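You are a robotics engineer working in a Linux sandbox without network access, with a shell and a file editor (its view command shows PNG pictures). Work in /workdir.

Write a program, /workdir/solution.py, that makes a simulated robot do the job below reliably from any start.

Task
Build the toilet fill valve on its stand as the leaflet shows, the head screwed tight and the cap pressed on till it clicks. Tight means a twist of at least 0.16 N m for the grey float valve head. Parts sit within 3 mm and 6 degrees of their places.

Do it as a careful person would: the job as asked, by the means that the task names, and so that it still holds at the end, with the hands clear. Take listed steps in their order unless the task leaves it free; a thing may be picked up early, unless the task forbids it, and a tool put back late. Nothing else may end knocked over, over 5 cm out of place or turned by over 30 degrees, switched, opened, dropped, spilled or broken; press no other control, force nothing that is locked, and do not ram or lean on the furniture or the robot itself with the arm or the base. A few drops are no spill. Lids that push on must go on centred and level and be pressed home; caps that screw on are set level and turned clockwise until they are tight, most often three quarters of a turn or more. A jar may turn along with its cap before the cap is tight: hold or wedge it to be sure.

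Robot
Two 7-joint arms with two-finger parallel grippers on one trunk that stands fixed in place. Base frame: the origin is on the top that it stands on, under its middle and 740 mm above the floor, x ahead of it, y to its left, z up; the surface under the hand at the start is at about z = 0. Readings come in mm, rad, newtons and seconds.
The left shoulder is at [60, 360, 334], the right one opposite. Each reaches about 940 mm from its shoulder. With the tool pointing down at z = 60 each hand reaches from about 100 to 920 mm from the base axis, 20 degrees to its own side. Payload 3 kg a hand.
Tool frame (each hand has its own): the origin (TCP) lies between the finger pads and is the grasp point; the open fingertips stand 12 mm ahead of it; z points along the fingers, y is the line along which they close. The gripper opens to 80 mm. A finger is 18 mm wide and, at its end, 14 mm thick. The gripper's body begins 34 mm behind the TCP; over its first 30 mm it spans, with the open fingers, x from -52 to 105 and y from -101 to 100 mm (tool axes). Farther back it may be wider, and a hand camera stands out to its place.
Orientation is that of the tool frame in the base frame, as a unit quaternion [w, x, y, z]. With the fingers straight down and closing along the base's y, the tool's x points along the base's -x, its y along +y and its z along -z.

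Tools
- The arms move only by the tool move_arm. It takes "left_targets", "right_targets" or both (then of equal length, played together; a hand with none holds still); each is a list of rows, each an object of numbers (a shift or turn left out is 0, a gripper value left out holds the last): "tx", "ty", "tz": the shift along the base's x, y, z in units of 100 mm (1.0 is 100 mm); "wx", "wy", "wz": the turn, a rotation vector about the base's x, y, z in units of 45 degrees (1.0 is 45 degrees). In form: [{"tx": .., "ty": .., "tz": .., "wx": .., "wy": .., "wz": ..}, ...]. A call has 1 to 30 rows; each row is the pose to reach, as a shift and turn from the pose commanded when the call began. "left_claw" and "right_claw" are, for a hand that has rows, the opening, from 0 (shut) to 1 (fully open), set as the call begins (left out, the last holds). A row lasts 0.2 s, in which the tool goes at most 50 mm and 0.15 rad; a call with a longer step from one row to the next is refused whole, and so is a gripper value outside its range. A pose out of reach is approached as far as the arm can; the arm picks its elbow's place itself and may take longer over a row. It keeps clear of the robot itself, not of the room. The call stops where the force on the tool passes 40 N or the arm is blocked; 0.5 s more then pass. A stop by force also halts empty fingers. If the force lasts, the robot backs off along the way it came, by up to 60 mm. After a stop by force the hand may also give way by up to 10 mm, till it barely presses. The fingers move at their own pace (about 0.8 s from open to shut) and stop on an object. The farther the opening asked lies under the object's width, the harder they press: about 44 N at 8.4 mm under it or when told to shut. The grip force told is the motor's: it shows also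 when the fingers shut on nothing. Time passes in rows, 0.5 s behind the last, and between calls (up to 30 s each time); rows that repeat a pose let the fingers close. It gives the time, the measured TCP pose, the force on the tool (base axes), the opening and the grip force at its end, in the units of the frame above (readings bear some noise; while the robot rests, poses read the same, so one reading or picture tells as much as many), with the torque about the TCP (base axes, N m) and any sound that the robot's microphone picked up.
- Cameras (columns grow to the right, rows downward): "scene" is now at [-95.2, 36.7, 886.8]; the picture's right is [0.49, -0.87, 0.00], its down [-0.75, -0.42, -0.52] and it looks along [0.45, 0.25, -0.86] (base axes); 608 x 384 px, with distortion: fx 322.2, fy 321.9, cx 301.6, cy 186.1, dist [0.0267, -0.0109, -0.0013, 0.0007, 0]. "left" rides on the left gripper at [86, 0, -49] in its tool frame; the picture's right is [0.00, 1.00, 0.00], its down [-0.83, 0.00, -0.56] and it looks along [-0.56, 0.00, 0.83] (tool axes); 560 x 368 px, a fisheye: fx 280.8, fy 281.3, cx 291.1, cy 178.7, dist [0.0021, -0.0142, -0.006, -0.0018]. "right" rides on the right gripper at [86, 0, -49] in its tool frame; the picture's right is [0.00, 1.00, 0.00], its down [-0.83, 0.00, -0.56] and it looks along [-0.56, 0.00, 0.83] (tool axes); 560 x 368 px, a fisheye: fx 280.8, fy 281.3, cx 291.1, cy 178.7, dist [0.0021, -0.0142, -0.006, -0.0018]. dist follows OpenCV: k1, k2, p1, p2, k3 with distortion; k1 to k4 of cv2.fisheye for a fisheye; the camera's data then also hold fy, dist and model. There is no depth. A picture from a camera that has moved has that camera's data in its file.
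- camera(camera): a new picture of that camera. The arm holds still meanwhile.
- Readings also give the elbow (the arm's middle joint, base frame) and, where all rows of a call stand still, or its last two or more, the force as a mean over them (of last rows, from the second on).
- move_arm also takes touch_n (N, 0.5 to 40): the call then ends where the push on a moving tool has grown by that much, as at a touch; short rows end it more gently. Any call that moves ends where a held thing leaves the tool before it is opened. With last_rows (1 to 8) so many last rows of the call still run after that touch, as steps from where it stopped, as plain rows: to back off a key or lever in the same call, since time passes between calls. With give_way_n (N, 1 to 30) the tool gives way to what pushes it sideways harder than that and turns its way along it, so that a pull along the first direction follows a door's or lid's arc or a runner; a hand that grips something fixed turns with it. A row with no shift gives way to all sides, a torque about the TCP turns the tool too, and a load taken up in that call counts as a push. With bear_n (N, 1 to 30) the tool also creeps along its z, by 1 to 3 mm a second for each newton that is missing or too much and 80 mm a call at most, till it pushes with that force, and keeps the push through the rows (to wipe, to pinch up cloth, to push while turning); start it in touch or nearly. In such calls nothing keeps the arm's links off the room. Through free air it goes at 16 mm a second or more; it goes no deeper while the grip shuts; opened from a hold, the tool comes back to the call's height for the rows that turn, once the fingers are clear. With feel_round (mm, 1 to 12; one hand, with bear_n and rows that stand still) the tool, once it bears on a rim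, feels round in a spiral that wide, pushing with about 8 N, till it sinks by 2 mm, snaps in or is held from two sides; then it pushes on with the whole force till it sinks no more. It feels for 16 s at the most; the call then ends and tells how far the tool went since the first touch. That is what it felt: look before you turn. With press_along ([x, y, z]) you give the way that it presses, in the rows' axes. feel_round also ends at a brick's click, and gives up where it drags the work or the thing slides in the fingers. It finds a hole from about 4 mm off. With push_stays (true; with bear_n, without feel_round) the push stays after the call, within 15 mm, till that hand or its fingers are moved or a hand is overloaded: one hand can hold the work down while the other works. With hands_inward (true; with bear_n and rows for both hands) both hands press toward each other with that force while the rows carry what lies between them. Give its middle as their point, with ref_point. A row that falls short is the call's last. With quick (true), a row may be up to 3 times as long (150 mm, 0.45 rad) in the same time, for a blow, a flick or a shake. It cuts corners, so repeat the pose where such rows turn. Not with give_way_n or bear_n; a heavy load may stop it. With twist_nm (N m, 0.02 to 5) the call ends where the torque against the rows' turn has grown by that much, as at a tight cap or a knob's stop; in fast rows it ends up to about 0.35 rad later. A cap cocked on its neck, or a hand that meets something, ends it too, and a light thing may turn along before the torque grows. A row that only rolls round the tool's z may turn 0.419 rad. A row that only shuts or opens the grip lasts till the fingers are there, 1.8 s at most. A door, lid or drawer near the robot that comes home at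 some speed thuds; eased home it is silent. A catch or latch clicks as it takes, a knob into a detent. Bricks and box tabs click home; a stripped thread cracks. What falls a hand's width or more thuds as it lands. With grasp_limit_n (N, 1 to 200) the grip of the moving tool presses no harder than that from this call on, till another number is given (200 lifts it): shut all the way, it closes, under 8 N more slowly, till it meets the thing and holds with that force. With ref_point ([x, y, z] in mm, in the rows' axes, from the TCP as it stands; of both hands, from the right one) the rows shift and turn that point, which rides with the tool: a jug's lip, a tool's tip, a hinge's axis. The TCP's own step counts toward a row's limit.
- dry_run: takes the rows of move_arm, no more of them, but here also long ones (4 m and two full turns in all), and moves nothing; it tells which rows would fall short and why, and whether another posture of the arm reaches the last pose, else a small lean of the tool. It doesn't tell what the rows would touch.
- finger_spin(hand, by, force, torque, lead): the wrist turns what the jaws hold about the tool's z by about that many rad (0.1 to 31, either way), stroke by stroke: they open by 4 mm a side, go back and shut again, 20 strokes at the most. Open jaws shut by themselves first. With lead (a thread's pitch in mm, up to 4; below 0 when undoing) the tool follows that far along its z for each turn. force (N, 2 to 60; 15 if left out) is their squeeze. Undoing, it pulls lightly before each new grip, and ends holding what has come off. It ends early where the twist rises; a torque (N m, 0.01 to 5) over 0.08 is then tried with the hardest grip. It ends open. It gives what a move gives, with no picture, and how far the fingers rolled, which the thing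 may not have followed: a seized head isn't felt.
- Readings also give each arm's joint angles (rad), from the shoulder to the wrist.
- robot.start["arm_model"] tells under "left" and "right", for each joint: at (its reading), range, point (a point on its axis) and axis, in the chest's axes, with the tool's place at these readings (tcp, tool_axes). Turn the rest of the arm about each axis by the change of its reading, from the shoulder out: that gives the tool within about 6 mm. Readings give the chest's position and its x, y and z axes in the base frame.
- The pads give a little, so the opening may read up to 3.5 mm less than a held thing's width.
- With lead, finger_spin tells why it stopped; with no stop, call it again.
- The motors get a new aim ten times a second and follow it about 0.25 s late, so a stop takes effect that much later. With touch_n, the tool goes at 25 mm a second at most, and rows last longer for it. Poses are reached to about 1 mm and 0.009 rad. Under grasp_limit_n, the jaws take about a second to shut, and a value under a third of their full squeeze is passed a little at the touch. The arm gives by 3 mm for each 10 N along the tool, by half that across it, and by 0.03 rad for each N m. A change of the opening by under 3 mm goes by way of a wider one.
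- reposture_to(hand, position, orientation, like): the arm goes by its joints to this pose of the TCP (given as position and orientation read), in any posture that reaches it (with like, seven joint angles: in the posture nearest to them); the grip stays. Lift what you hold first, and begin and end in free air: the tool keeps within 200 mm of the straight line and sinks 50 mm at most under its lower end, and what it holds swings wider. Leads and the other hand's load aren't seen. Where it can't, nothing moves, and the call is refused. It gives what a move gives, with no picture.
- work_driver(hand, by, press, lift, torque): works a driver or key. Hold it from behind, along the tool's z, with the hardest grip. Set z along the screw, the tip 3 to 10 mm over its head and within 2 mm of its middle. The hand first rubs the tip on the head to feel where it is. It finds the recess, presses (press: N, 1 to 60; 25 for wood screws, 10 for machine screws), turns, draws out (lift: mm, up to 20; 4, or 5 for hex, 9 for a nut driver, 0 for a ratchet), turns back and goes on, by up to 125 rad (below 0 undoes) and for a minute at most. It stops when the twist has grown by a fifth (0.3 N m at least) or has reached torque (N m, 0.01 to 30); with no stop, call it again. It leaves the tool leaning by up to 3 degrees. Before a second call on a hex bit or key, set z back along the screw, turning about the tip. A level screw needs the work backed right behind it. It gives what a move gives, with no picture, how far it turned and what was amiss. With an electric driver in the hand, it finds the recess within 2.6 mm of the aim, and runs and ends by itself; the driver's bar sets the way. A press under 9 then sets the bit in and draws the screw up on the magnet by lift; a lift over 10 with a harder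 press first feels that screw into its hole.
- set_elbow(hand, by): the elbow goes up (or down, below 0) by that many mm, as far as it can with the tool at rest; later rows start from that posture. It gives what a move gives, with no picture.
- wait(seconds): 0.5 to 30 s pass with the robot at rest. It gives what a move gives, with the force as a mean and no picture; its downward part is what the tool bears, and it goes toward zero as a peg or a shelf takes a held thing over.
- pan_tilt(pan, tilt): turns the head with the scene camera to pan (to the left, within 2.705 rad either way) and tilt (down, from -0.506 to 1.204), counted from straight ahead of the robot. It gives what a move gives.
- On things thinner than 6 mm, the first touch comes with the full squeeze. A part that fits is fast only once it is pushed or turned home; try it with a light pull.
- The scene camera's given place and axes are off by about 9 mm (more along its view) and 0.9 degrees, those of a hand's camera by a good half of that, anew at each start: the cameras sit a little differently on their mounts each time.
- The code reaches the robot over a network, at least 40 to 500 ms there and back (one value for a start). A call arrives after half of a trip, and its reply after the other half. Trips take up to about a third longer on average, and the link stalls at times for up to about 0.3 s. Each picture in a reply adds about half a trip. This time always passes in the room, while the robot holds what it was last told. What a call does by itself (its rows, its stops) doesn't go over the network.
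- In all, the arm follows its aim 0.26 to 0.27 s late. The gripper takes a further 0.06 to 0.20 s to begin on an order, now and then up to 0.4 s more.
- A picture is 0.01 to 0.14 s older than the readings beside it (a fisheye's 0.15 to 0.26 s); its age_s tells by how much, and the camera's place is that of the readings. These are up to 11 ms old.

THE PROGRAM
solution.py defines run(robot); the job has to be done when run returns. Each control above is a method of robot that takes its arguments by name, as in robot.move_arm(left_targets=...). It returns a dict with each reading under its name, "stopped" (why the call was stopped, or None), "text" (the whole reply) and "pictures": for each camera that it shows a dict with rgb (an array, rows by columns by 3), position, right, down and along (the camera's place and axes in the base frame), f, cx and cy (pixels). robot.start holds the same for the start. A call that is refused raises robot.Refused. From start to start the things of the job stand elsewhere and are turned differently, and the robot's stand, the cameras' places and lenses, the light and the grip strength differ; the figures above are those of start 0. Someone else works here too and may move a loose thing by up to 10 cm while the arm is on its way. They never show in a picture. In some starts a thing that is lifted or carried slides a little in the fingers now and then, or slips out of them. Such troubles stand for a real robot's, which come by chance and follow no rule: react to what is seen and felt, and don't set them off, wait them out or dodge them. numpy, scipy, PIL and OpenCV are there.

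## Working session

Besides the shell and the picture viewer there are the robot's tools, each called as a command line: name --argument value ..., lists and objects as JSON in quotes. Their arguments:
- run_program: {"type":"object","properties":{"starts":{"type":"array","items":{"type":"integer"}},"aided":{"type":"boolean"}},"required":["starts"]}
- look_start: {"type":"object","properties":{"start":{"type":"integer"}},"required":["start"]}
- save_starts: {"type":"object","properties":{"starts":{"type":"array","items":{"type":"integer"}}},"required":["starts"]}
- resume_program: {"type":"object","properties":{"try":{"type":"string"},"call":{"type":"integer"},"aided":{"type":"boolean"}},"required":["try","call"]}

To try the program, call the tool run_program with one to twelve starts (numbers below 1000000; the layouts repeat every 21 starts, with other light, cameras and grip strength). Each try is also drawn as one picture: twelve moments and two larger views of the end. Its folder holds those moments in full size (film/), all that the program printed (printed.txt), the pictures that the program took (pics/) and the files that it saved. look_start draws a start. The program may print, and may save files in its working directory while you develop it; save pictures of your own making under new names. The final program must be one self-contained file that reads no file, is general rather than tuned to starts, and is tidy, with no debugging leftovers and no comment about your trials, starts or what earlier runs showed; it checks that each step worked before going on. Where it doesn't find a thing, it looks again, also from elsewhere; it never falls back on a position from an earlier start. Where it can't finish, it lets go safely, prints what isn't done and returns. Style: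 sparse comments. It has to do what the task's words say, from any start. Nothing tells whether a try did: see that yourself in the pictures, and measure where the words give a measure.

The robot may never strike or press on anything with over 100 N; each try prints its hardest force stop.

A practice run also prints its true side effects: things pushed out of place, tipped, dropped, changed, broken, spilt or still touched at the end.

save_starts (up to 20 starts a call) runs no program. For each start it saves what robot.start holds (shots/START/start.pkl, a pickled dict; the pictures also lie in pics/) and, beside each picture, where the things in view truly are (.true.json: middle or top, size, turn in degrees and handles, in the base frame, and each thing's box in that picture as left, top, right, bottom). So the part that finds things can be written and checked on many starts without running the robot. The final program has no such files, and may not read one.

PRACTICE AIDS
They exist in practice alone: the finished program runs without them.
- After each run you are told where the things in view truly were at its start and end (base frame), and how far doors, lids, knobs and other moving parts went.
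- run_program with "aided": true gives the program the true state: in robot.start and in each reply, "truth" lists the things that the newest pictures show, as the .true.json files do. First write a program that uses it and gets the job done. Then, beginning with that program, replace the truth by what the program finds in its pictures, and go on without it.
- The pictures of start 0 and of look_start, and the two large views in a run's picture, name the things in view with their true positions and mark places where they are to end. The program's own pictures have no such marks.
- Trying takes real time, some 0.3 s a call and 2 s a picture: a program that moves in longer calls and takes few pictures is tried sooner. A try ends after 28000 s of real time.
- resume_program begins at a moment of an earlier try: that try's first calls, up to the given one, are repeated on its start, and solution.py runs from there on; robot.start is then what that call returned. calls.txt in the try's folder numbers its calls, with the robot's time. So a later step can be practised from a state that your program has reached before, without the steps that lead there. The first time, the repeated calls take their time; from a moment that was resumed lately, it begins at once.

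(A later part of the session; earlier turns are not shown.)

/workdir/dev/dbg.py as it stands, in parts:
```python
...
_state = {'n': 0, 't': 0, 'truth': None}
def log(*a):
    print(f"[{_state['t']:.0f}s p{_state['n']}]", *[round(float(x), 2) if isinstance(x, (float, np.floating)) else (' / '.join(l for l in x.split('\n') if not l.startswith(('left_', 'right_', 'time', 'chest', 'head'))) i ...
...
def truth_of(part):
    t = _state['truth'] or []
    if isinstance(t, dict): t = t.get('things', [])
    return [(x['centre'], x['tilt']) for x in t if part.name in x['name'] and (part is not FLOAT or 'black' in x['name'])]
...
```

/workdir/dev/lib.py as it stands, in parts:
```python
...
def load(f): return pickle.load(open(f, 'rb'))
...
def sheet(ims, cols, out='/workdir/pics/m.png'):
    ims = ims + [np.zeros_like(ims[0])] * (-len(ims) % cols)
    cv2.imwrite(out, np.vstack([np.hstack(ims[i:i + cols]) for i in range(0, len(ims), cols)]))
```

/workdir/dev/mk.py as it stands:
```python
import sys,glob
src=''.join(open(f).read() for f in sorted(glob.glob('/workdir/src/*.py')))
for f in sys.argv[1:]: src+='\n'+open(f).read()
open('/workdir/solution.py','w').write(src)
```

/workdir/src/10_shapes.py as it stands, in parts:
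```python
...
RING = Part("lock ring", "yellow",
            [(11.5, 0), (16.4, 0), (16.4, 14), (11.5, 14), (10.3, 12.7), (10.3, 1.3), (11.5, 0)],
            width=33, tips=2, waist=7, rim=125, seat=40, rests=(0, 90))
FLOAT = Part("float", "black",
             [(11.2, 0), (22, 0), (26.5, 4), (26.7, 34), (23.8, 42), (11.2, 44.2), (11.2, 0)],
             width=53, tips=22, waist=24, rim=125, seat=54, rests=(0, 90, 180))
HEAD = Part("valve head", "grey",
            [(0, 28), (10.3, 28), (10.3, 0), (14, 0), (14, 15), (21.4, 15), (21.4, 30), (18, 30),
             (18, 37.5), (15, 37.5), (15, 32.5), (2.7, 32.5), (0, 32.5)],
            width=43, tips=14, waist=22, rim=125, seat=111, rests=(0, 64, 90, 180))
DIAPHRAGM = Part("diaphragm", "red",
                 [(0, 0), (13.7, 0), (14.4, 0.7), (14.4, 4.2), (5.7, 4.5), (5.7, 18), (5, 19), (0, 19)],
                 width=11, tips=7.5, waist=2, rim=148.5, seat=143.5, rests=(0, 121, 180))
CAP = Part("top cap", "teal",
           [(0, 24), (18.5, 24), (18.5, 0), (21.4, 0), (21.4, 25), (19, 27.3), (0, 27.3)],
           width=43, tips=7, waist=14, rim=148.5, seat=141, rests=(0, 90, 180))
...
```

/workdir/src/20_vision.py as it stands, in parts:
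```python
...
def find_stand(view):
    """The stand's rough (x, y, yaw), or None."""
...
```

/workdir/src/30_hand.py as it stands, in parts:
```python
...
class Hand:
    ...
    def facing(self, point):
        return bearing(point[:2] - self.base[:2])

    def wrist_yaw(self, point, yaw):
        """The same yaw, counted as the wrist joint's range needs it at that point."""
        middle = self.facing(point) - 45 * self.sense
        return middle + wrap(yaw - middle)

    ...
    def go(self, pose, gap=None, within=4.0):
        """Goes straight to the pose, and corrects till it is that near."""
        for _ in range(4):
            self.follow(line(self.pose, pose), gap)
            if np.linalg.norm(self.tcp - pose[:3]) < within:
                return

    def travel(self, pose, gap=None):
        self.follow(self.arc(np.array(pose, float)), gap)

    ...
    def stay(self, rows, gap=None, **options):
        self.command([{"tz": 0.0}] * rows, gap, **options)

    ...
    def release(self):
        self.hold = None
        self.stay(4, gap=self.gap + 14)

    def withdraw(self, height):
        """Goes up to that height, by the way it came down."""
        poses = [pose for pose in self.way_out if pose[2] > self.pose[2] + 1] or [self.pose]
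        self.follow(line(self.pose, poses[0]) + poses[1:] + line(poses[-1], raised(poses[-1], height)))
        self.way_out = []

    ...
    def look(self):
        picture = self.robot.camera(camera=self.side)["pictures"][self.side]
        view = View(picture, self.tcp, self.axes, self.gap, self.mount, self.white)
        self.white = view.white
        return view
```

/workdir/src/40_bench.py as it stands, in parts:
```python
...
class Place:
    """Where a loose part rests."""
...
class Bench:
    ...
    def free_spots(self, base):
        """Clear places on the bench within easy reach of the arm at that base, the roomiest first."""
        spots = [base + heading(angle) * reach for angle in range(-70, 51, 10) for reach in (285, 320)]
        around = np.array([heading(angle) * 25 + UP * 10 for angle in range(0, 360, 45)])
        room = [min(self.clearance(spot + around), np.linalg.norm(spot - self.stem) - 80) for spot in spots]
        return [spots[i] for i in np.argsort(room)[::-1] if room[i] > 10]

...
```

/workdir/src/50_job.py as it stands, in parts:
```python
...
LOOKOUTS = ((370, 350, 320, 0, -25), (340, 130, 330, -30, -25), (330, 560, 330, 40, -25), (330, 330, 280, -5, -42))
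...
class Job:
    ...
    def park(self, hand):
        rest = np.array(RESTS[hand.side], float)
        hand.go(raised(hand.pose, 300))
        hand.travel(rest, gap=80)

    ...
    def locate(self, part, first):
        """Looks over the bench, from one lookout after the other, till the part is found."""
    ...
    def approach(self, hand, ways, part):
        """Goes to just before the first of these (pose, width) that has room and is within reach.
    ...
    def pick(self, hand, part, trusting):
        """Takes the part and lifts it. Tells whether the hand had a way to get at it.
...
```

```bash
cd /workdir && ls runs | tail -30 && cat runs/022_start2/log.txt | cut -c1-220 | head -90
```

```text
012_start30
012_start37
012_start4
012_start5
012_start7
013_start7
014_start0
015_start0
016_start0
016_start1
016_start2
016_start3
016_start4
016_start5
016_start6
016_start7
017_start2
018_start3
019_start3
020_start1
020_start3
020_start4
020_start5
021_start3
022_start2
022_start3
022_start5
022_start7
022_start8
022_start9
[26s p5] calibrate left [ 1.78 -7.34 -6.85 -0.26  0.08 -0.19] [288.03 180.14  -0.03] 0.77
[30s p6] survey ('lock ring', [198.0, 171.9], 0, 0.7) ('float', [388.8, 332.6], 0, 0.48) ('diaphragm', [170.1, 263.5], 0, 0.82) ('top cap', [336.0, 462.7], 0, 0.72) ('valve head', [398.8, 427.1], 0, 0.31)
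[30s p6] plan left [198.04 171.86  15.14 -38.73  -8.  ] 33 16 0
[36s p7] near [197.83 171.44] 0 0.69 0.97 [([198.0, 171.0, 7.0], 0)]
Trouble: the left arm stopped on its way (stopped in row 5 (left hand): the force on the tool passed its limit at 40 N (the readings are from after the stop); the commanded pose is now the measured one).
[40s p7] recover [198.7 172.4  13.4] [ 377.8 -250.5  379. ]
[52s p8] survey ('lock ring', [197.9, 171.7], 0, 0.71) ('float', [388.7, 332.4], 0, 0.46) ('diaphragm', [169.8, 263.5], 0, 0.76) ('top cap', [336.3, 462.7], 0, 0.72) ('valve head', [399.3, 427.6], 0, 0.36)
[52s p8] plan left [197.87 171.74  15.14 -38.78  -8.  ] 33 16 0
[59s p9] near [197.54 171.31] 0 0.68 0.98 [([198.0, 171.0, 7.0], 0)]
[67s p9] grip 33.2 [ 0.3 -0.5 -0.4] [ 0.06  0.09 -0.34] 0
[67s p10] in hand [ 0.57 -0.68  0.38] 0.63 1.0 33.2 (array([ 0.4, -0.4, -0. ]), 0)
[73s p11] in hand [ 0.11 -0.32 -0.11] 0.83 1.0 33.2 (array([0.3, 0.4, 0.4]), 0)
[82s p11] touched [  0.07  -0.03 113.3 ] [-1.1 -0.3 -0.1] False
[84s p11] set on [ 0.57 -0.23 83.8 ] [-0.8  0.4 -0.5] None
[94s p13] inspect lock ring [ 0.43  0.16 -0.14 -0.01 -0.35] 0.74 0.8 [([288.0, 180.0, 47.0], 0)]
[99s p14] survey ('float', [388.7, 332.3], 0, 0.43) ('diaphragm', [169.9, 263.1], 0, 0.88) ('top cap', [336.2, 462.4], 0, 0.8) ('valve head', [398.8, 426.3], 0, 0.29)
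[99s p14] plan left [388.67 332.34  34.    -4.81   0.  ] 53 16 0
[104s p15] near [388.38 332.75] 0 0.57 0.62 [([389.0, 333.0, 22.0], 0)]
[110s p15] grip 53.3 [0.1 0.7 0.3] [-0.48  0.85  0.6 ] 0
[110s p16] in hand [ 0.3  -0.43  0.02] 0.67 0.72 53.3 (array([ 0.6, -0.6, -0.1]), 0)
Trouble: the float slipped out of the fingers.
[114s p16] recover [387.5 330.9 183.9] [ 378.1 -250.2  379.3]
[129s p18] inspect float [ 1.66 -1.4   1.55 -2.46 -1.76] 0.1 0.0 [([399.0, 378.0, 27.0], 90)]
[133s p19] survey ('float', [398.7, 377.8], 90, 0.38) ('diaphragm', [169.8, 263.3], 0, 0.87) ('top cap', [336.3, 462.7], 0, 0.73) ('valve head', [399.1, 431.0], 0, 0.3)
[159s p23] calibrate right [ 1.44  4.84 -0.95  0.16 -0.27  0.02] [287.86 180.12   0.24] 0.78
Trouble: the float is out of reach.
[159s p23] recover [345.  640.  379.1] [288.7 176.8 185. ]
[175s p24] survey ('float', [398.3, 377.2], 90, 0.38) ('diaphragm', [169.9, 263.6], 0, 0.79) ('top cap', [336.1, 463.0], 0, 0.77) ('valve head', [398.7, 431.0], 0, 0.31)
Trouble: the float is out of reach.
[182s p24] recover [343.6 641.  379.5] [ 379.7 -249.5  380.8]
[194s p25] survey ('float', [398.6, 378.4], 90, 0.44) ('diaphragm', [169.4, 262.7], 0, 0.8) ('top cap', [336.3, 462.7], 0, 0.83) ('valve head', [399.0, 431.9], 0, 0.26)
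Trouble: the float is out of reach.
[202s p25] recover [343.5 640.9 378.1] [ 380.2 -249.4  380.7]
[213s p26] survey ('float', [398.5, 378.2], 90, 0.36) ('diaphragm', [169.4, 262.9], 0, 0.83) ('top cap', [336.4, 462.8], 0, 0.83) ('valve head', [400.3, 432.0], 0, 0.31)
Trouble: the float is out of reach.
[221s p26] recover [342.8 639.3 378.8] [ 380.1 -249.4  380.7]
[232s p27] survey ('float', [398.3, 378.3], 90, 0.39) ('diaphragm', [169.4, 263.1], 0, 0.87) ('top cap', [336.1, 462.8], 0, 0.86) ('valve head', [398.5, 430.3], 0, 0.36)
Trouble: the float is out of reach.
[240s p27] recover [346.  637.9 380.3] [ 380.1 -249.3  380.7]
[249s p28] survey ('float', [398.7, 377.8], 90, 0.68) ('top cap', [335.6, 463.1], 0, 0.65) ('valve head', [398.7, 430.9], 0, 0.61)
Trouble: the float is out of reach.
[254s p28] recover [342.6 643.  379.1] [ 380.1 -249.4  380.7]
[263s p29] survey ('float', [398.9, 377.8], 90, 0.66) ('top cap', [336.0, 463.1], 0, 0.66) ('valve head', [398.8, 430.7], 0, 0.57)
Trouble: the float is out of reach.
[269s p29] recover [345.3 640.6 381.5] [ 380.1 -249.3  380.7]
[277s p30] survey ('float', [398.8, 377.8], 90, 0.65) ('top cap', [336.0, 463.1], 0, 0.73) ('valve head', [398.6, 430.8], 0, 0.59)
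Trouble: the float is out of reach.
[283s p30] recover [343.5 639.8 378.9] [ 380.1 -249.3  380.7]
[293s p31] survey ('float', [398.8, 376.2], 90, 0.47) ('diaphragm', [169.5, 263.1], 0, 0.81) ('top cap', [336.4, 462.5], 0, 0.78) ('valve head', [399.2, 430.7], 0, 0.37)
Trouble: the float is out of reach.
[300s p31] recover [342.8 642.  378.8] [ 380.1 -249.4  380.7]
Giving up: the float could not be fitted.
Not fitted: float, valve head, diaphragm, top cap.
```

View /workdir/start0/pics/000_scene.png

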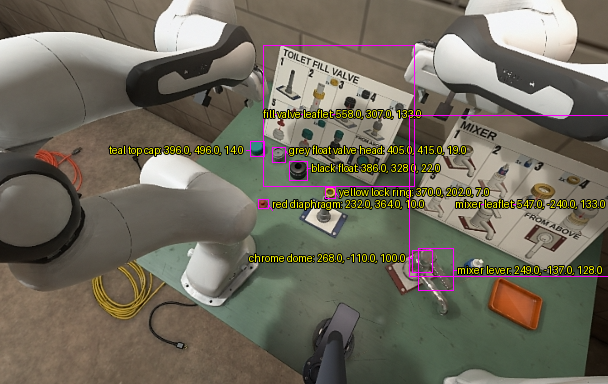

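```bash
cd /workdir && cat dev/lib.py dev/t_plan.py dev/t_hyp.py dev/layouts.py dev/resume.py
```

```text
import glob, sys, pickle
src = ''.join(open(f).read() for f in sorted(glob.glob('/workdir/src/*.py')))
exec(compile(src, 'src', 'exec'))
def load(f): return pickle.load(open(f, 'rb'))
def mount0(d):
    A = np.array([d['pic'][k] for k in ('right', 'down', 'along')]).T
    return np.r_[(d['pic']['position'] - d['p']) @ A, 0, 0, 0]
def view(f, mount=None, white=None, gap=80):
    d = load(f); v = View(d['pic'], d['p'], d['R'], d.get('gap', gap), mount0(d) if mount is None else mount, white); v.d = d
    return v
def draw(v, groups, origin, axes, size=300, half=None, tag=''):
    uv = np.vstack([v.project(origin + g[0] @ axes.T) for g in groups]); o = np.concatenate([g[2] for g in groups])
    c = (uv.min(0) + uv.max(0)) / 2; half = half or np.ptp(uv, axis=0).max() * 0.62; s = size / 2 / half
    M = np.array([[-s, 0, size / 2 + s * c[0]], [0, -s, size / 2 + s * c[1]]])
    im = cv2.warpAffine(v.rgb[..., ::-1], M, (size, size), flags=cv2.INTER_CUBIC)
    im = np.uint8(np.clip(255 * (np.clip(im, 0, 255) / max(60, np.percentile(im, 95))) ** 0.8, 0, 255))
    ok = v.read(v.clear, uv[None])[0] > 0.5
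    for p, oo, k in zip(uv @ M[:, :2].T + M[:, 2], o, ok):
        if k: cv2.circle(im, tuple(np.int32(p * 16)), 10, (255, 0, 255) if oo else (255, 255, 0), -1, cv2.LINE_AA, 4)
    cv2.putText(im, tag, (2, 12), 0, 0.42, (0, 255, 255), 1)
    return im
def sheet(ims, cols, out='/workdir/pics/m.png'):
    ims = ims + [np.zeros_like(ims[0])] * (-len(ims) % cols)
    cv2.imwrite(out, np.vstack([np.hstack(ims[i:i + cols]) for i in range(0, len(ims), cols)]))
from lib import *
np.set_printoptions(suppress=True,precision=1,linewidth=200)
class FH(Hand):
    def __init__(s,side='left'):
        s.side=side; s.sense=1 if side=='left' else -1; s.base=np.array([60,360*s.sense,0.]); s.pose=np.array([370,350,320,0,-25.])
def pv(f):
    d=load(f); v=View(d['pic'],d['p'],d['R'],d['gap'],d['mount'],d['white']); v.d=d; return v
if __name__=='__main__':
  for f,part,n in (('../runs/016_start7/p6.pkl',RING,0),('../runs/016_start1/p31.pkl',DIAPHRAGM,3)):
    job=Job.__new__(Job); B=job.bench=Bench([np.array([60,360,0]),np.array([60,-360,0])]); B.stand=np.array([288,180,0.]); B.mounted=list(PARTS[:n])
    B.survey(pv(f),PARTS[n:]); h=FH(); print({p.name:B.loose[p].spot for p in B.loose})
    pts=hand_points(part.width+10); out={}
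    for pose,hold in job.grasps(h,part,B.loose[part]):
        de,la=job.way_in(h,pose)
        out.setdefault(int(pose[4]),{})[round(pose[3]-h.facing(pose))]=(round(B.room(h,la,pts,part)),round(B.room(h,de,pts,part)),round(B.room(h,h.arc(h.pose,de[0]),pts)))
    for k,v in out.items(): print(k,*[f'{a}:{b[0]},{b[1]},{b[2]}' for a,b in sorted(v.items())])
from t_plan import *
import time
B=Bench([np.array([60,360,0])]); B.stand=np.array([288,180,0.]); B.mounted=list(PARTS[:2])
def truth(v,part):
    return [x for x in v.d['truth'] if part.name in x['name'] and (part is not FLOAT or 'black' in x['name'])][0]
ims=[]
for n in (23,24,29,30,32,33,34,36,39,40,43,44):
    v=pv(f'../runs/022_start9/p{n}.pkl'); t=truth(v,HEAD); spot=np.array(t['centre'][:2]); res={}
    for tilt in HEAD.rests:
        qs=[B.refit(HEAD,[v],spot,yaw,tilt,5) for yaw in (range(0,360,30) if tilt%180 else (0,))]
        res[tilt]=max(qs,key=lambda q:q.fit)
    print(n,t['tilt'],t['yaw'],*[f'| {k}: {q.fit:.2f} {q.fill:.2f} y{q.yaw:.0f}' for k,q in res.items()])
    q=res[min(res,key=lambda k:abs(k-t['tilt']))]
    ims.append(draw(v,[HEAD.edges((v.eye-q.foot)@q.axes)],q.foot,q.axes,300,tag=f'{n} {t["tilt"]}'))
sheet(ims,4)
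import json,glob,numpy as np
def layout(s):
    things={}
    for f in glob.glob(f'/workdir/shots/{s}/pics/*.true.json'):
        for t in json.load(open(f))['things']: things[t['name']]=t
    out=[]
    for k in ('lock ring','black float','valve head','diaphragm','top cap'):
        t=[v for n,v in things.items() if k in n]
        out.append(np.array(t[0]['centre'][:2]) if t else None)
    return out
if __name__=='__main__':
  for s in range(20):
    print(f'{s:2d}',' | '.join('-'*21 if p is None else f"{p[0]:4.0f},{p[1]:4.0f} r{np.linalg.norm(p-[60,360]):3.0f} s{np.linalg.norm(p-[288,180]):3.0f}" for p in layout(s)))
def resumed(robot, mount, stand, mounted):
    robot.start['arm_model'] = {'left': {'point': [[60, 360, 0]]}, 'right': {'point': [[60, -360, 0]]}}
    robot.start['pictures'] = {k: robot.camera(camera=k)['pictures'][k] for k in ('left', 'right')}
    job = Job(robot)
    job.left.mount += mount; job.left.calibrated = True
    job.bench.stand = np.array(stand); job.bench.mounted = list(mounted)
    return job
```

```bash
cd /workdir/dev && python3 -c "
from t_plan import *
ims=[]
for n in (19,28):
    d=load(f'../runs/022_start2/p{n}.pkl'); ims.append(cv2.resize(d['pic']['rgb'][::-1,::-1,::-1],None,fx=1.3,fy=1.3))
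    print([(x['name'],x['centre'],x.get('tilt'),x.get('yaw'),x.get('size')) for x in d['truth']])
sheet(ims,2)
"; python3 layouts.py
```

```text
[('yellow lock ring', [288.0, 180.0, 47.0], 0, -35.0, [33.0, 33.0, 14.0]), ('black float', [399.0, 378.0, 27.0], 90, -9.0, [53.0, 53.0, 44.0]), ('red diaphragm', [169.0, 263.0, 10.0], 0, -81.0, [29.0, 29.0, 19.0]), ('grey float valve head', [399.0, 431.0, 19.0], 0, -95.0, [44.0, 44.0, 38.0]), ('teal top cap', [336.0, 463.0, 14.0], 0, -86.0, [43.0, 43.0, 27.0]), ('fill valve leaflet', [546.0, 299.0, 133.0], 0, -91.0, [420.0, 193.0, 265.0]), ('mixer lever', [249.0, -137.0, 128.0], 0, -35.0, [38.0, 103.0, 25.0]), ('chrome dome', [268.0, -110.0, 100.0], 0, -35.0, [51.0, 51.0, 24.0]), ('mixer leaflet', [547.0, -240.0, 133.0], 0, -90.0, [420.0, 193.0, 265.0]), ('new cartridge', [357.0, -246.0, 33.0], 0, -35.0, [35.0, 38.0, 65.0]), ('scrap tray', [318.0, -365.0, 13.0], 0, -90.0, [110.0, 90.0, 25.0])]
[('yellow lock ring', [288.0, 180.0, 47.0], 0, -35.0, [33.0, 33.0, 14.0]), ('black float', [399.0, 378.0, 27.0], 90, -9.0, [53.0, 53.0, 44.0]), ('red diaphragm', [169.0, 263.0, 10.0], 0, -81.0, [29.0, 29.0, 19.0]), ('grey float valve head', [399.0, 431.0, 19.0], 0, -95.0, [44.0, 44.0, 38.0]), ('teal top cap', [336.0, 463.0, 14.0], 0, -86.0, [43.0, 43.0, 27.0]), ('mixer lever', [249.0, -137.0, 128.0], 0, -35.0, [38.0, 103.0, 25.0]), ('chrome dome', [268.0, -110.0, 100.0], 0, -35.0, [51.0, 51.0, 24.0]), ('mixer leaflet', [547.0, -240.0, 133.0], 0, -90.0, [420.0, 193.0, 265.0]), ('new cartridge', [357.0, -246.0, 33.0], 0, -35.0, [35.0, 38.0, 65.0]), ('scrap tray', [318.0, -365.0, 13.0], 0, -90.0, [110.0, 90.0, 25.0]), ('fill valve leaflet', [546.0, 299.0, 133.0], 0, -91.0, [420.0, 193.0, 265.0])]
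 0  370, 202 r348 s 85 |  386, 328 r328 s178 |  405, 415 r349 s263 |  232, 364 r172 s192 |  396, 496 r362 s334
 1  278, 323 r221 s143 |  406, 278 r356 s153 |  383, 367 r323 s210 |  204, 274 r168 s126 |  296, 497 r273 s317
 2  198, 171 r234 s 90 |  389, 333 r330 s183 |  399, 427 r346 s271 |  169, 263 r146 s145 |  336, 463 r295 s287
 3  219, 321 r164 s157 |  383, 217 r353 s102 |  401, 330 r342 s188 |  158, 271 r132 s159 |  360, 433 r309 s263
 4  200, 282 r160 s135 |  371, 252 r329 s110 |  396, 441 r346 s282 |  403, 354 r343 s209 |  276, 512 r264 s332
 5  201, 288 r158 s139 |  390, 279 r340 s142 |  389, 418 r334 s259 |  368, 356 r308 s193 |  338, 491 r307 s315
 6  302, 289 r252 s110 |  386, 320 r328 s171 |  398, 403 r341 s249 |  192, 304 r143 s157 |  324, 483 r291 s305
 7  191, 287 r150 s144 |  400, 218 r368 s118 |  403, 360 r343 s214 |  388, 291 r335 s149 |  233, 428 r186 s254
 8  302, 297 r250 s118 |  393, 220 r361 s112 |  380, 384 r321 s224 |  250, 359 r190 s183 |  378, 509 r351 s341
 9  403, 206 r376 s118 |  371, 283 r320 s132 |  406, 392 r347 s243 |  184, 255 r162 s128 |  398, 504 r367 s342
10  226, 291 r180 s127 |  389, 243 r349 s119 |  398, 362 r338 s213 |  227, 366 r167 s196 |  299, 450 r255 s270
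11  300, 288 r251 s109 |  427, 333 r368 s207 |  427, 437 r375 s292 |  227, 320 r172 s153 |  239, 510 r234 s334
12  199, 221 r197 s 98 |  396, 253 r353 s130 |  385, 415 r330 s254 |  279, 298 r228 s118 |  236, 508 r230 s332
13  371, 252 r329 s110 |  377, 336 r318 s180 |  380, 455 r334 s290 |  308, 382 r249 s203 |  231, 359 r171 s188
14  175, 280 r140 s151 |  385, 295 r331 s150 |  390, 436 r339 s276 |  394, 362 r334 s211 |  297, 492 r271 s312
15  253, 296 r203 s121 |  374, 298 r320 s146 |  366, 381 r307 s216 |  312, 280 r264 s103 |  217, 379 r158 s211
16  201, 184 r226 s 87 |  377, 259 r333 s119 |  372, 356 r312 s195 |  286, 434 r238 s254 |  311, 516 r296 s337
17  396, 191 r376 s109 |  406, 314 r349 s179 |  398, 431 r345 s274 |  202, 311 r150 s157 |  261, 498 r244 s319
18  195, 240 r181 s111 |  370, 286 r319 s134 |  371, 384 r312 s220 |  269, 416 r216 s237 |  218, 516 r222 s343
19  285, 312 r230 s132 |  376, 296 r322 s146 |  380, 385 r321 s225 |  222, 333 r164 s167 |  341, 501 r314 s325
```

View /workdir/pics/m.png

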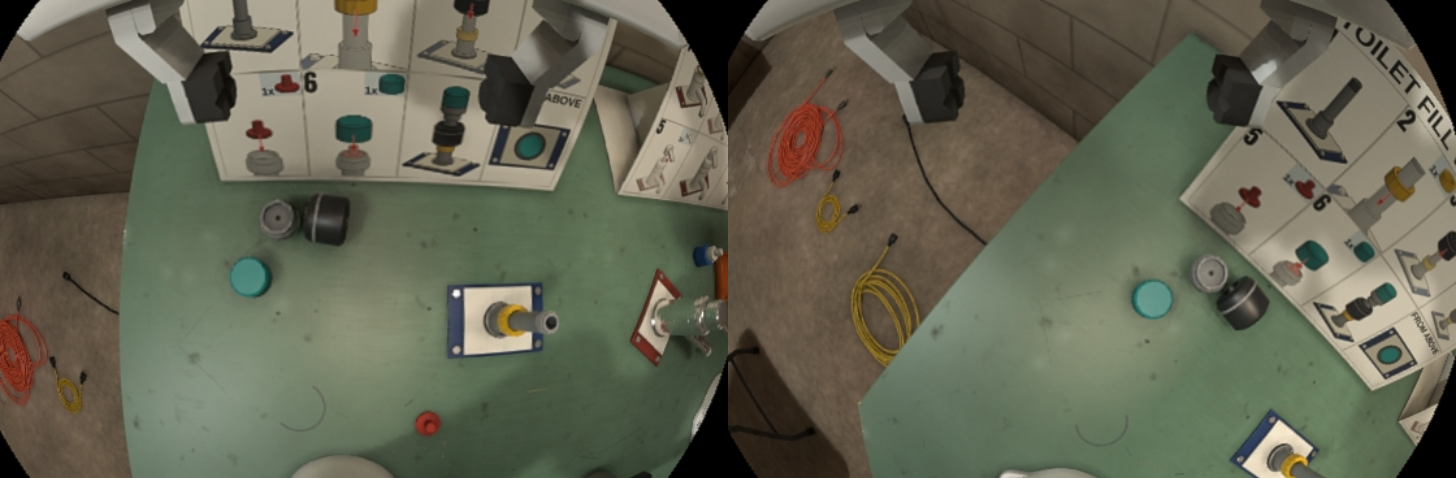

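```bash
cd /workdir && cat runs/022_start8/log.txt | grep -v survey | cut -c1-200 | head -120
```

```text
[24s p5] calibrate left [-2.3  -4.62  6.76 -0.5   0.11 -0.64] [288.13 180.41   0.53] 0.66
[28s p6] plan left [302.74 297.76  15.14  15.62  -8.  ] 33 16 6
[35s p7] near [301.41 297.04] 0 0.54 0.68 [([302.0, 297.0, 7.0], 0)]
[42s p7] grip 33.2 [1.  0.4 1. ] [-0.41  0.46 -0.64] 0
[42s p8] in hand [ 1.71 -1.36  0.64] 0.45 0.98 33.2 (array([ 0.8,  0.4, -0. ]), 0)
[49s p9] in hand [0.9  1.25 1.33] 0.57 1.0 33.1 (array([ 0.7, -0.3, -1.6]), 1)
[49s p9] SLID [-0.82  2.61  0.7 ]
[56s p9] touched [ -0.02  -0.48 112.79] [ 0.7 -1.1  0.8] False
[58s p9] set on [ 0.4  -0.48 79.39] [-0.3 -0.2  0.4] None
[67s p11] inspect lock ring [-0.07  0.2  -1.56  0.83 -0.25] 0.64 0.79 [([288.0, 180.0, 47.0], 0)]
[72s p12] plan left [394.36 222.5   34.   -22.35   0.  ] 53 16 0
[77s p13] near [392.35 221.13] 0 0.62 0.87 [([393.0, 220.0, 22.0], 0)]
[84s p13] grip 52.8 [-0.3  0.5  0.2] [-0.15 -0.33  0.4 ] 0
[84s p14] in hand [ 0.18  0.2  -1.34] 0.46 0.75 52.8 (array([ 0.8, -0.8, -0.1]), 0)
[90s p15] in hand [-0.22  5.57  0.17] 0.36 0.47 52.7 (array([ 0.7, -0.4, -5.3]), 0)
[90s p15] SLID [-0.4   5.37  1.51]
[97s p15] touched [ -0.51  -0.14 112.72] [-1.9  1.1  0.4] False
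[100s p15] set on [-1.29 -0.76 57.02] [-1.2  2.9 -0.8] None
[109s p17] inspect float [ 0.31  0.22 -0.58  0.1  -0.44] 0.39 0.57 [([288.0, 180.0, 76.0], 0)]
[114s p18] plan left [379.95 385.77  26.     4.61   0.  ] 43 16 0
[118s p19] near [379.32 384.65] 0 0.53 0.67 [([380.0, 384.0, 19.0], 0)]
[126s p19] grip 42.7 [-0.2 -0.4  0.2] [-0.62  0.55 -0.4 ] 0
[126s p20] in hand [ 0.43 -0.13  0.87] 0.38 0.6 42.7 (array([ 0.7, -0.3,  0.2]), 0)
[132s p21] in hand [ 0.31  7.78 -0.35] 0.38 0.48 42.5 (array([ 0.6, -0.4, -7.3]), 0)
[132s p21] SLID [-0.12  7.91 -1.21]
[140s p21] touched [ -0.06  -0.27 116.69] [-0.2  0.7 -1.2] True
[140s p21] set on [ -0.06  -0.27 116.69] [-0.2  0.7 -1.2] stopped in row 10 (left hand): the force on the tool changed by as muc
[153s p21] stroke [ 287.8   179.7   138.4  -118.41    0.12] [-2.6 -5.4  3.2] [ 0.07 -0.01 -0.05] 43.0 None
[170s p21] stroke [ 287.8   179.6   138.7  -118.15    0.02] [ 1.6 -3.5  3.6] [0.02 0.03 0.01] 42.8 None
[188s p21] stroke [ 287.8   179.2   137.6  -118.66   -0.28] [-8.2 -3.6  4.5] [ 0.09 -0.11  0.01] 43.2 None
[205s p21] stroke [ 287.8   179.6   137.8  -118.31    0.26] [-3.5 -6.1  3.6] [0.03 0.02 0.01] 43.3 None
[220s p21] stroke [ 287.8   179.4   138.2  -118.25    0.02] [-2.4 -5.9  2.8] [0.03 0.03 0.03] 43.1 None
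[238s p21] stroke [ 287.7   179.6   138.   -118.66    0.24] [-2.5 -6.   3.7] [0.   0.05 0.04] 43.4 None
[255s p21] twist [288.1  179.5  138.2  -58.15  -0.04] [-0.2  0.2 -0.4] 0.02
[259s p21] twist [288.   179.5  138.2  -64.84  -0.1 ] [-0.1 -0.6  0.2] 0.21
[263s p21] twist [288.   179.5  138.1  -67.82  -0.1 ] [-0.1 -0.4  0.8] 0.2
[267s p21] twist [288.   179.5  138.1  -70.78  -0.09] [-0.3  1.   0.7] 0.23
[272s p21] twist [288.   179.5  138.1  -73.9   -0.09] [-0.2  0.1  0.2] 0.29
[276s p21] twist [288.   179.5  138.1  -77.02  -0.09] [-0.3  0.6 -0.2] 0.23
[280s p21] twist [287.9  179.6  138.1  -79.13  -0.09] [-0.4 -1.3  0. ] 0.62
[280s p21] stroke [287.9  179.6  138.1  -79.13  -0.09] [-0.4 -1.3  0. ] [ 0.03 -0.02  0.63] 43.0 None
[288s p23] inspect valve head [ 0.73  0.24 -0.91  0.13 -1.77] 0.42 0.7 [([288.0, 180.0, 130.0], 0)]
[292s p24] plan left [250.01 359.71  21.52 -15.09 -16.  ] 11 16 2
[297s p25] near [249.68 359.15] 0 0.75 1.0 [([250.0, 359.0, 10.0], 0)]
[303s p25] grip 11.4 [-0.6 -0.4 -1.7] [ 0.42 -0.25 -0.52] 0
[303s p26] in hand [ 2.03 -1.74 -1.73] 0.66 1.0 11.4 (array([ 0.3, -0.1,  0.5]), 0)
[309s p27] in hand [ 1.27  2.51 -0.47] 0.56 1.0 11.4 (array([ 0.3,  0.5, -2.7]), 0)
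[309s p27] SLID [-0.76  4.25  1.26]
[316s p27] touched [  0.71  -0.45 141.76] [-0.1 -0.4 -0.3] True
[316s p27] set on [  0.71  -0.45 141.76] [-0.1 -0.4 -0.3] stopped in row 8 (left hand): the force on the tool changed by as much
[325s p29] inspect diaphragm [ 1.09  0.06 -0.82 -0.03 -3.1 ] 0.51 0.77 [([288.0, 180.0, 153.0], 0)]
[331s p30] plan left [376.06 511.55  19.    25.62   0.  ] 43 16 0
[336s p31] near [376.39 509.83] 0 0.72 1.0 [([378.0, 509.0, 14.0], 0)]
[342s p31] grip 43.3 [-1.1 -0.3 -0.8] [-0.39 -0.13  0.  ] 0
[342s p32] in hand [-0.77  0.69 -0.97] 0.43 0.54 43.3 (array([0.6, 0.1, 0.3]), 0)
[350s p33] in hand [-2.46  8.01  2.87] 0.18 0.21 42.7 (array([  0.6,   0.4, -14.9]), 1)
[353s p33] SOUND heard: snap
[357s p33] SOUND heard: pop
[357s p33] touched [  0.45  -0.18 150.8 ] [ 0.7 -2.2  0.3] True
[358s p33] SOUND heard: snap
[358s p33] felt [  0.46  -0.54 150.8 ] [-0.1 -0.4  1. ] stopped in row 5 (left hand): it sank and bears again, or is held from
[361s p33] SOUND heard: pop
[363s p33] touched [  0.97  -0.41 152.1 ] [-2.4 -6.1 -1.7] True
[366s p33] SOUND heard: snap
[366s p33] felt [  0.68  -0.7  151.  ] [-1.5 -0.2  1.1] stopped in row 5 (left hand): it sank and bears again, or is held from
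[367s p33] SOUND heard: pop
[371s p33] touched [ -0.73  -0.17 152.9 ] [ 3.8 -0.4  0.7] True
[374s p33] SOUND heard: snap
[374s p33] felt [  0.18  -0.31 150.7 ] [ 0.1 -0.4  0.7] stopped in row 5 (left hand): it sank and bears again, or is held from
Trouble: the top cap does not go on.
[374s p33] recover [288.3 180.1 169.7] [ 379.7 -250.5  381. ]
[377s p33] SOUND heard: pop
[377s p34] in hand [ 1.22 10.14 -2.02] 0.57 1.0 42.7 (array([-1. ,  0.1, -8.9]), 0)
[377s p34] SLID [ 1.99  9.45 -1.05]
[377s p34] plan left [308.19 503.29  28.45  30.    -0.88] 43 16 0
[388s p34] put down [-0.29 -0.09  0.75] None
[403s p36] inspect top cap [ 2.85 -2.54  6.6  -3.11 -3.26] 0.1 0.0 [([309.0, 503.0, 14.0], 0)]
[409s p37] plan left [307.17 504.54  19.    30.32   0.  ] 43 16 0
[416s p38] near [308.68 503.38] 0 0.05 0.0 [([375.0, 428.0, 14.0], 0)]
Trouble: the top cap is no longer where it was seen.
[416s p38] recover [307.9 504.5  63.7] [ 380.2 -250.   381.4]
[426s p39] plan left [373.63 429.96  19.    12.58   0.  ] 43 16 0
[431s p40] near [373.76 428.15] 0 0.65 1.0 [([375.0, 428.0, 14.0], 0)]
[438s p40] grip 43.5 [0.5 0.2 0.1] [-0.46 -0.65  0.2 ] 0
[438s p41] in hand [-0.03 -0.04 -1.65] 0.41 0.52 43.5 (array([0.1, 0.4, 0.3]), 0)
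[445s p42] in hand [-0.72  0.82 -0.81] 0.48 0.78 43.5 (array([ 0.6, -0.5, -0.1]), 0)
[452s p42] touched [  0.07   0.13 147.1 ] [ 0.2 -0.9 -0.1] True
[454s p42] SOUND heard: snap
[454s p42] felt [ -0.42  -0.09 141.  ] [-0.7  0.   0.9] stopped in row 5 (left hand): it sank and bears again, or is held from
[457s p42] set on [ -0.08  -0.4  140.01] [-4.3  3.7 19.9] None
[468s p44] inspect top cap [-0.21 -0.25 -0.9  -0.48 -0.75] 0.57 0.97 [([288.0, 180.0, 155.0], 0)]
The fill valve is built.
```

```bash
cd /workdir && cat runs/022_start9/log.txt | sed -n '20,100p' | cut -c1-230
```

```text
[120s p18] survey ('diaphragm', [184.8, 255.9], 0, 0.85) ('top cap', [398.0, 503.3], 0, 0.75) ('valve head', [405.8, 391.8], 0, 0.52)
[120s p18] plan left [405.84 391.75  26.     5.25   0.  ] 43 16 0
[125s p19] near [405.5  392.37] 0 0.49 0.38 [([406.0, 392.0, 19.0], 0)]
[132s p19] grip 43.1 [-0.2  0.5  0.2] [0.3  0.13 0.2 ] 0
[132s p20] in hand [ 0.47 -0.25  0.39] 0.46 0.51 43.1 (array([ 0.5, -0.5,  0.2]), 0)
Trouble: the valve head slipped out of the fingers.
[136s p20] recover [405.  392.  158.2] [ 379.3 -251.8  380. ]
[151s p22] inspect valve head [ 1.51 -2.32  5.71 -4.15 -2.18] 0.09 0.0 [([401.0, 352.0, 19.0], 180)]
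[156s p23] survey ('diaphragm', [185.2, 255.7], 0, 0.83) ('top cap', [398.5, 503.7], 0, 0.77) ('valve head', [400.6, 351.4], 180, 0.48)
[156s p23] plan left [400.63 351.44  15.5   -1.44   0.  ] 42.8 16 6
[167s p24] near [400.74 351.95] 0 0.35 0.47 [([401.0, 352.0, 19.0], 180)]
[174s p24] grip 43.2 [ 0.2 -0.4  0.5] [-0.04 -0.75 -0.5 ] None
Trouble: the valve head slipped out of the fingers.
[177s p24] recover [399.9 352.5 100.9] [ 379.7 -251.4  380.1]
[192s p26] inspect valve head [ 1.14 -2.83  6.24 -5.35 -2.91] 0.1 0.0 [([400.0, 353.0, 19.0], 180)]
[197s p27] survey ('diaphragm', [185.1, 255.5], 0, 0.84) ('top cap', [398.3, 503.6], 0, 0.81) ('valve head', [400.0, 352.0], 180, 0.47)
[197s p27] plan left [399.98 352.04  15.5   -1.34   0.  ] 42.8 16 6
[207s p28] near [399.61 352.86] 0 0.37 0.43 [([400.0, 353.0, 19.0], 180)]
[215s p28] grip 43.3 [-0.3 -0.4  0.8] [ 0.19 -0.36  0.7 ] None
[219s p28] plan left [345.   360.    16.2    0.     0.11] 42.8 16 0
[228s p28] put down [-0.3 -2.1  0.6] None
[237s p29] survey ('diaphragm', [185.5, 254.9], 0, 0.86) ('top cap', [399.2, 503.8], 0, 0.81) ('valve head', [345.6, 356.2], 0, 0.41)
[237s p29] plan left [345.6  356.23  26.    -0.76   0.  ] 43 16 0
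[248s p30] near [341.67 358.26] 0 0.28 0.53 [([345.0, 358.0, 19.0], 180)]
Trouble: the valve head is no longer where it was seen.
[248s p30] recover [348.1 356.2  70.8] [ 379.8 -251.4  380.1]
[259s p31] survey ('diaphragm', [185.8, 255.1], 0, 0.86) ('top cap', [399.5, 503.5], 0, 0.8) ('valve head', [347.0, 357.5], 180, 0.41)
[259s p31] plan left [346.95 357.53  16.97 -75.49  33.  ] 42.8 16 1
[271s p32] near [345.7  356.81] 0 0.37 0.65 [([345.0, 358.0, 19.0], 180)]
[278s p32] grip 43.1 [-0.1  0.   0.3] [0.3  0.19 0.33] -180
[282s p32] plan left [277.39 544.31  21.83 -50.   -55.  ] 42.8 16 1
[293s p32] put down [ 0.21 -0.21  0.17] None
[304s p33] survey ('diaphragm', [185.6, 255.0], 0, 0.82) ('top cap', [399.2, 503.4], 0, 0.79) ('valve head', [275.0, 547.5], 180, 0.36)
[304s p33] plan left [275.04 547.47  16.97 116.08  33.  ] 42.8 16 1
[319s p34] near [271.05 555.34] 0 0.21 0.28 [([277.0, 541.0, 22.0], 90)]
Trouble: the valve head is no longer where it was seen.
[319s p34] recover [285.8 525.4  55. ] [ 379.8 -251.4  380.1]
[331s p35] survey ('top cap', [397.9, 503.6], 0, 0.7) ('valve head', [277.0, 537.2], 64, 0.27)
[331s p35] plan left [276.62 540.11  22.3  -82.32  12.  ] 42.8 16 0
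[344s p36] near [275.13 539.56] 94.93 0.36 0.73 [([277.0, 541.0, 22.0], 90)]
[351s p36] grip 44.3 [-0.2 -0.3 -1.2] [ 0.16  0.15 -0.  ] -64
[351s p37] in hand [ 0.26  0.25 -2.67] 0.4 0.72 44.3 (array([ 1.8, -0.6,  1.1]), 91)
[356s p38] in hand [ 0.36 -0.07 -0.97] 0.4 0.77 44.3 (array([ 2.5, -0.6,  1.2]), 91)
[356s p38] plan left [345.   359.94  22.11  90.   -52.3 ] 42.8 16 0
[370s p38] put down [0.1  0.46 5.69] stopped in row 5 (left hand): the force on the tool changed by as much as was asked; the commanded pose now lies on the row's line, as far along as the tool got
[379s p39] survey ('top cap', [397.6, 503.9], 0, 0.76) ('valve head', [354.8, 355.8], 64, 0.64)
[379s p39] plan left [357.05 354.01  22.3  -38.72 -32.  ] 42.8 16 0
[389s p40] near [355.85 356.51] 323.08 0.44 0.81 [([355.0, 356.0, 21.0], 67)]
[397s p40] grip 43.3 [-0.3 -0.4  0. ] [ 1.07  0.02 -0.7 ] 64
[397s p41] in hand [ 0.76  0.71 -0.44] 0.41 0.75 43.3 (array([-0.2,  0. ,  0.1]), 66)
[401s p42] in hand [4.01 2.27 3.64] 0.42 0.62 43.3 (array([-0.6,  0.7, -0.1]), 66)
[401s p42] SLID [3.25 1.56 4.08]
[401s p42] plan left [345.   355.75  24.01 -90.    36.13] 42.8 16 0
[411s p42] put down [-0.5  -0.55 -0.11] stopped in row 6 (left hand): the force on the tool changed by as much as was asked; the commanded pose now lies on the row's line, as far along as the tool got
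[422s p43] survey ('top cap', [397.7, 503.7], 0, 0.74) ('valve head', [344.2, 357.0], 0, 0.59)
[422s p43] plan left [344.17 356.97  26.    -0.61   0.  ] 43 16 0
[433s p44] near [343.95 356.49] 0 0.58 0.67 [([344.0, 356.0, 19.0], 0)]
[440s p44] grip 43.0 [ 0.6  0.1 -0.8] [-0.25  0.21 -0.2 ] 0
[440s p45] in hand [ 0.66 -0.1   0.61] 0.48 0.64 43.0 (array([0.1, 0.3, 0.2]), 0)
[447s p46] in hand [ 0.73 -0.08 -0.73] 0.48 0.65 43.0 (array([-0.1,  0.5,  0.4]), 0)
[455s p46] touched [  0.35  -0.23 122.4 ] [ 0.2  0.4 -0.4] True
[460s p46] felt [ -0.37  -0.34 117.  ] [-0.9 -0.2 -0.2] stopped in row 5 (left hand): it sank and bears again, or is held from
[460s p46] set on [ -0.37  -0.34 117.  ] [-0.9 -0.2 -0.2] stopped in row 5 (left hand): it sank and bears again, or is held from
[474s p46] stroke [ 287.5   179.6   137.7  -118.41   -0.06] [-4.1 -0.7  5. ] [ 0.01 -0.01 -0.02] 43.4 None
[492s p46] stroke [ 287.9   179.7   138.6  -118.41    0.02] [-5.2 -1.4  5.4] [ 0.03 -0.05  0.03] 43.4 None
[507s p46] stroke [ 287.8   179.7   137.9  -118.66    0.26] [-4.7 -1.1  4.5] [-0.02  0.03 -0.04] 43.2 None
[523s p46] stroke [ 288.    180.    137.8  -118.41   -0.27] [-0.5 -0.2  3.4] [ 0.01  0.02 -0.04] 43.1 None
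[541s p46] stroke [ 288.1   180.2   137.4  -117.99   -0.1 ] [-1.   4.9  2.9] [-0.04 -0.02  0.  ] 42.5 None
[559s p46] stroke [ 288.    180.1   137.9  -118.15    0.02] [-0.9  0.  -0.4] [-0.02  0.   -0.04] 42.6 None
[577s p46] twist [288.3  179.7  138.9  -59.59  -0.26] [-0.6 -0.6  0.3] -0.04
[582s p46] twist [288.2  179.7  138.9  -66.17  -0.25] [-0.8 -0.5  0.1] 0.18
[586s p46] twist [288.2  179.7  138.8  -69.8   -0.32] [-0.5 -0.7 -0.2] 0.2
[591s p46] twist [288.2  179.7  138.8  -72.75  -0.32] [ 0.4 -0.9  0.2] 0.24
[596s p46] twist [288.2  179.7  138.8  -75.71  -0.23] [-0.3 -1.4 -0.2] 0.26
[601s p46] twist [288.2  179.7  138.8  -78.72  -0.32] [ 0.1 -0.9  0.5] 0.29
[606s p46] twist [288.1  180.   138.8  -81.08  -0.34] [ 3.8  1.8 -0.5] 0.56
[606s p46] stroke [288.1  180.   138.8  -81.08  -0.34] [ 3.8  1.8 -0.5] [-0.03  0.06  0.52] 42.6 None
[615s p48] inspect valve head [ 0.1  -0.24 -0.05 -0.74 -0.97] 0.56 0.67 [([288.0, 180.0, 130.0], 0)]
[619s p49] survey ('diaphragm', [184.9, 255.7], 0, 0.81) ('top cap', [398.1, 503.6], 0, 0.75)
[644s p53] calibrate right [ 4.47  2.33  1.77 -0.46  0.43 -0.64] [288.27 179.89   0.44] 0.68
[644s p53] plan right [184.9  255.66  21.11 168.53  12.  ] 11 16 1
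```

```bash
cd /workdir && cat > dev/x_drop.py <<'EOF'
import sys, io, contextlib, traceback, json
def experiment(robot):
    job = Job(robot); bench, hand = job.bench, job.left
    rng = np.random.default_rng(int(abs(robot.start['pictures']['left']['f'] * 1000)) % 100000)
    job.park(job.right); job.find_stand()
    samples = []
    def true_place(part):
        t = truth_of(part)
        return t[0] if t else None
    for part in (FLOAT, CAP, HEAD, RING, DIAPHRAGM):
        try:
            job.locate(part, 0)
            if not job.pick(hand, part, True):
                log('no way', part.name); continue
            spots = bench.free_spots(hand.base)
            spot = spots[0]
            pitch = rng.choice([-50, -35, 30, hand.pose[4]])
            pose = np.r_[spot[:2], 190, hand.facing(spot) + (90 if pitch < -30 else 0) * rng.choice([-1, 1]), pitch]
            hand.travel(pose); hand.go(pose - [0, 0, rng.uniform(20, 70), 0, 0])
            log('drop', part.name, hand.pose)
            at = hand.tcp.copy()
            hand.release(); hand.stay(10)
            hand.way_out = []; hand.withdraw(job.safe_height)
        except job.troubles as t:
            log('trouble', str(t)); at = hand.tcp.copy()
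            hand.release(); hand.withdraw(job.safe_height)
        bench.disturbed.add(part)
        views, tp = [], None
        for lookout in LOOKOUTS:
            hand.travel(lookout, gap=80); hand.look(); views.append(_state['n']); tp = true_place(part) or tp
        log('landed', part.name, tp, tp and np.linalg.norm(np.array(tp[0][:2]) - at[:2]))
        if not tp: continue
        bench.loose[part] = Place(part, *tp[0][:2], 0, 90, 0)
        near = []
        for k in range(3):
            ways = [(np.r_[tp[0][:2], 30, hand.wrist_yaw(np.array(tp[0]), rng.uniform(0, 360)), rng.choice([0, 0, -16, -32, -47, 12, 33])], 2 * part.radius) for _ in range(30)]
            try:
                if job.approach(hand, ways, part) is not None:
                    hand.look(); near.append(_state['n']); hand.withdraw(job.safe_height)
            except job.troubles as t:
                log('trouble', str(t)); hand.withdraw(job.safe_height)
        samples.append((part.name, views, near))
        json.dump({'stand': bench.stand.tolist(), 'samples': samples}, open('samples.json', 'w'))
def run(robot):
    with open('log.txt', 'w', buffering=1) as f, contextlib.redirect_stdout(f):
        try: experiment(robot)
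        except Exception: print('CRASH', traceback.format_exc())
    print(' '.join(l.strip()[-60:] for l in open('log.txt') if not l.startswith('[') or 'landed' in l)[:500])
EOF
python3 dev/mk.py dev/dbg.py dev/x_drop.py
```

```text
(no output)
```

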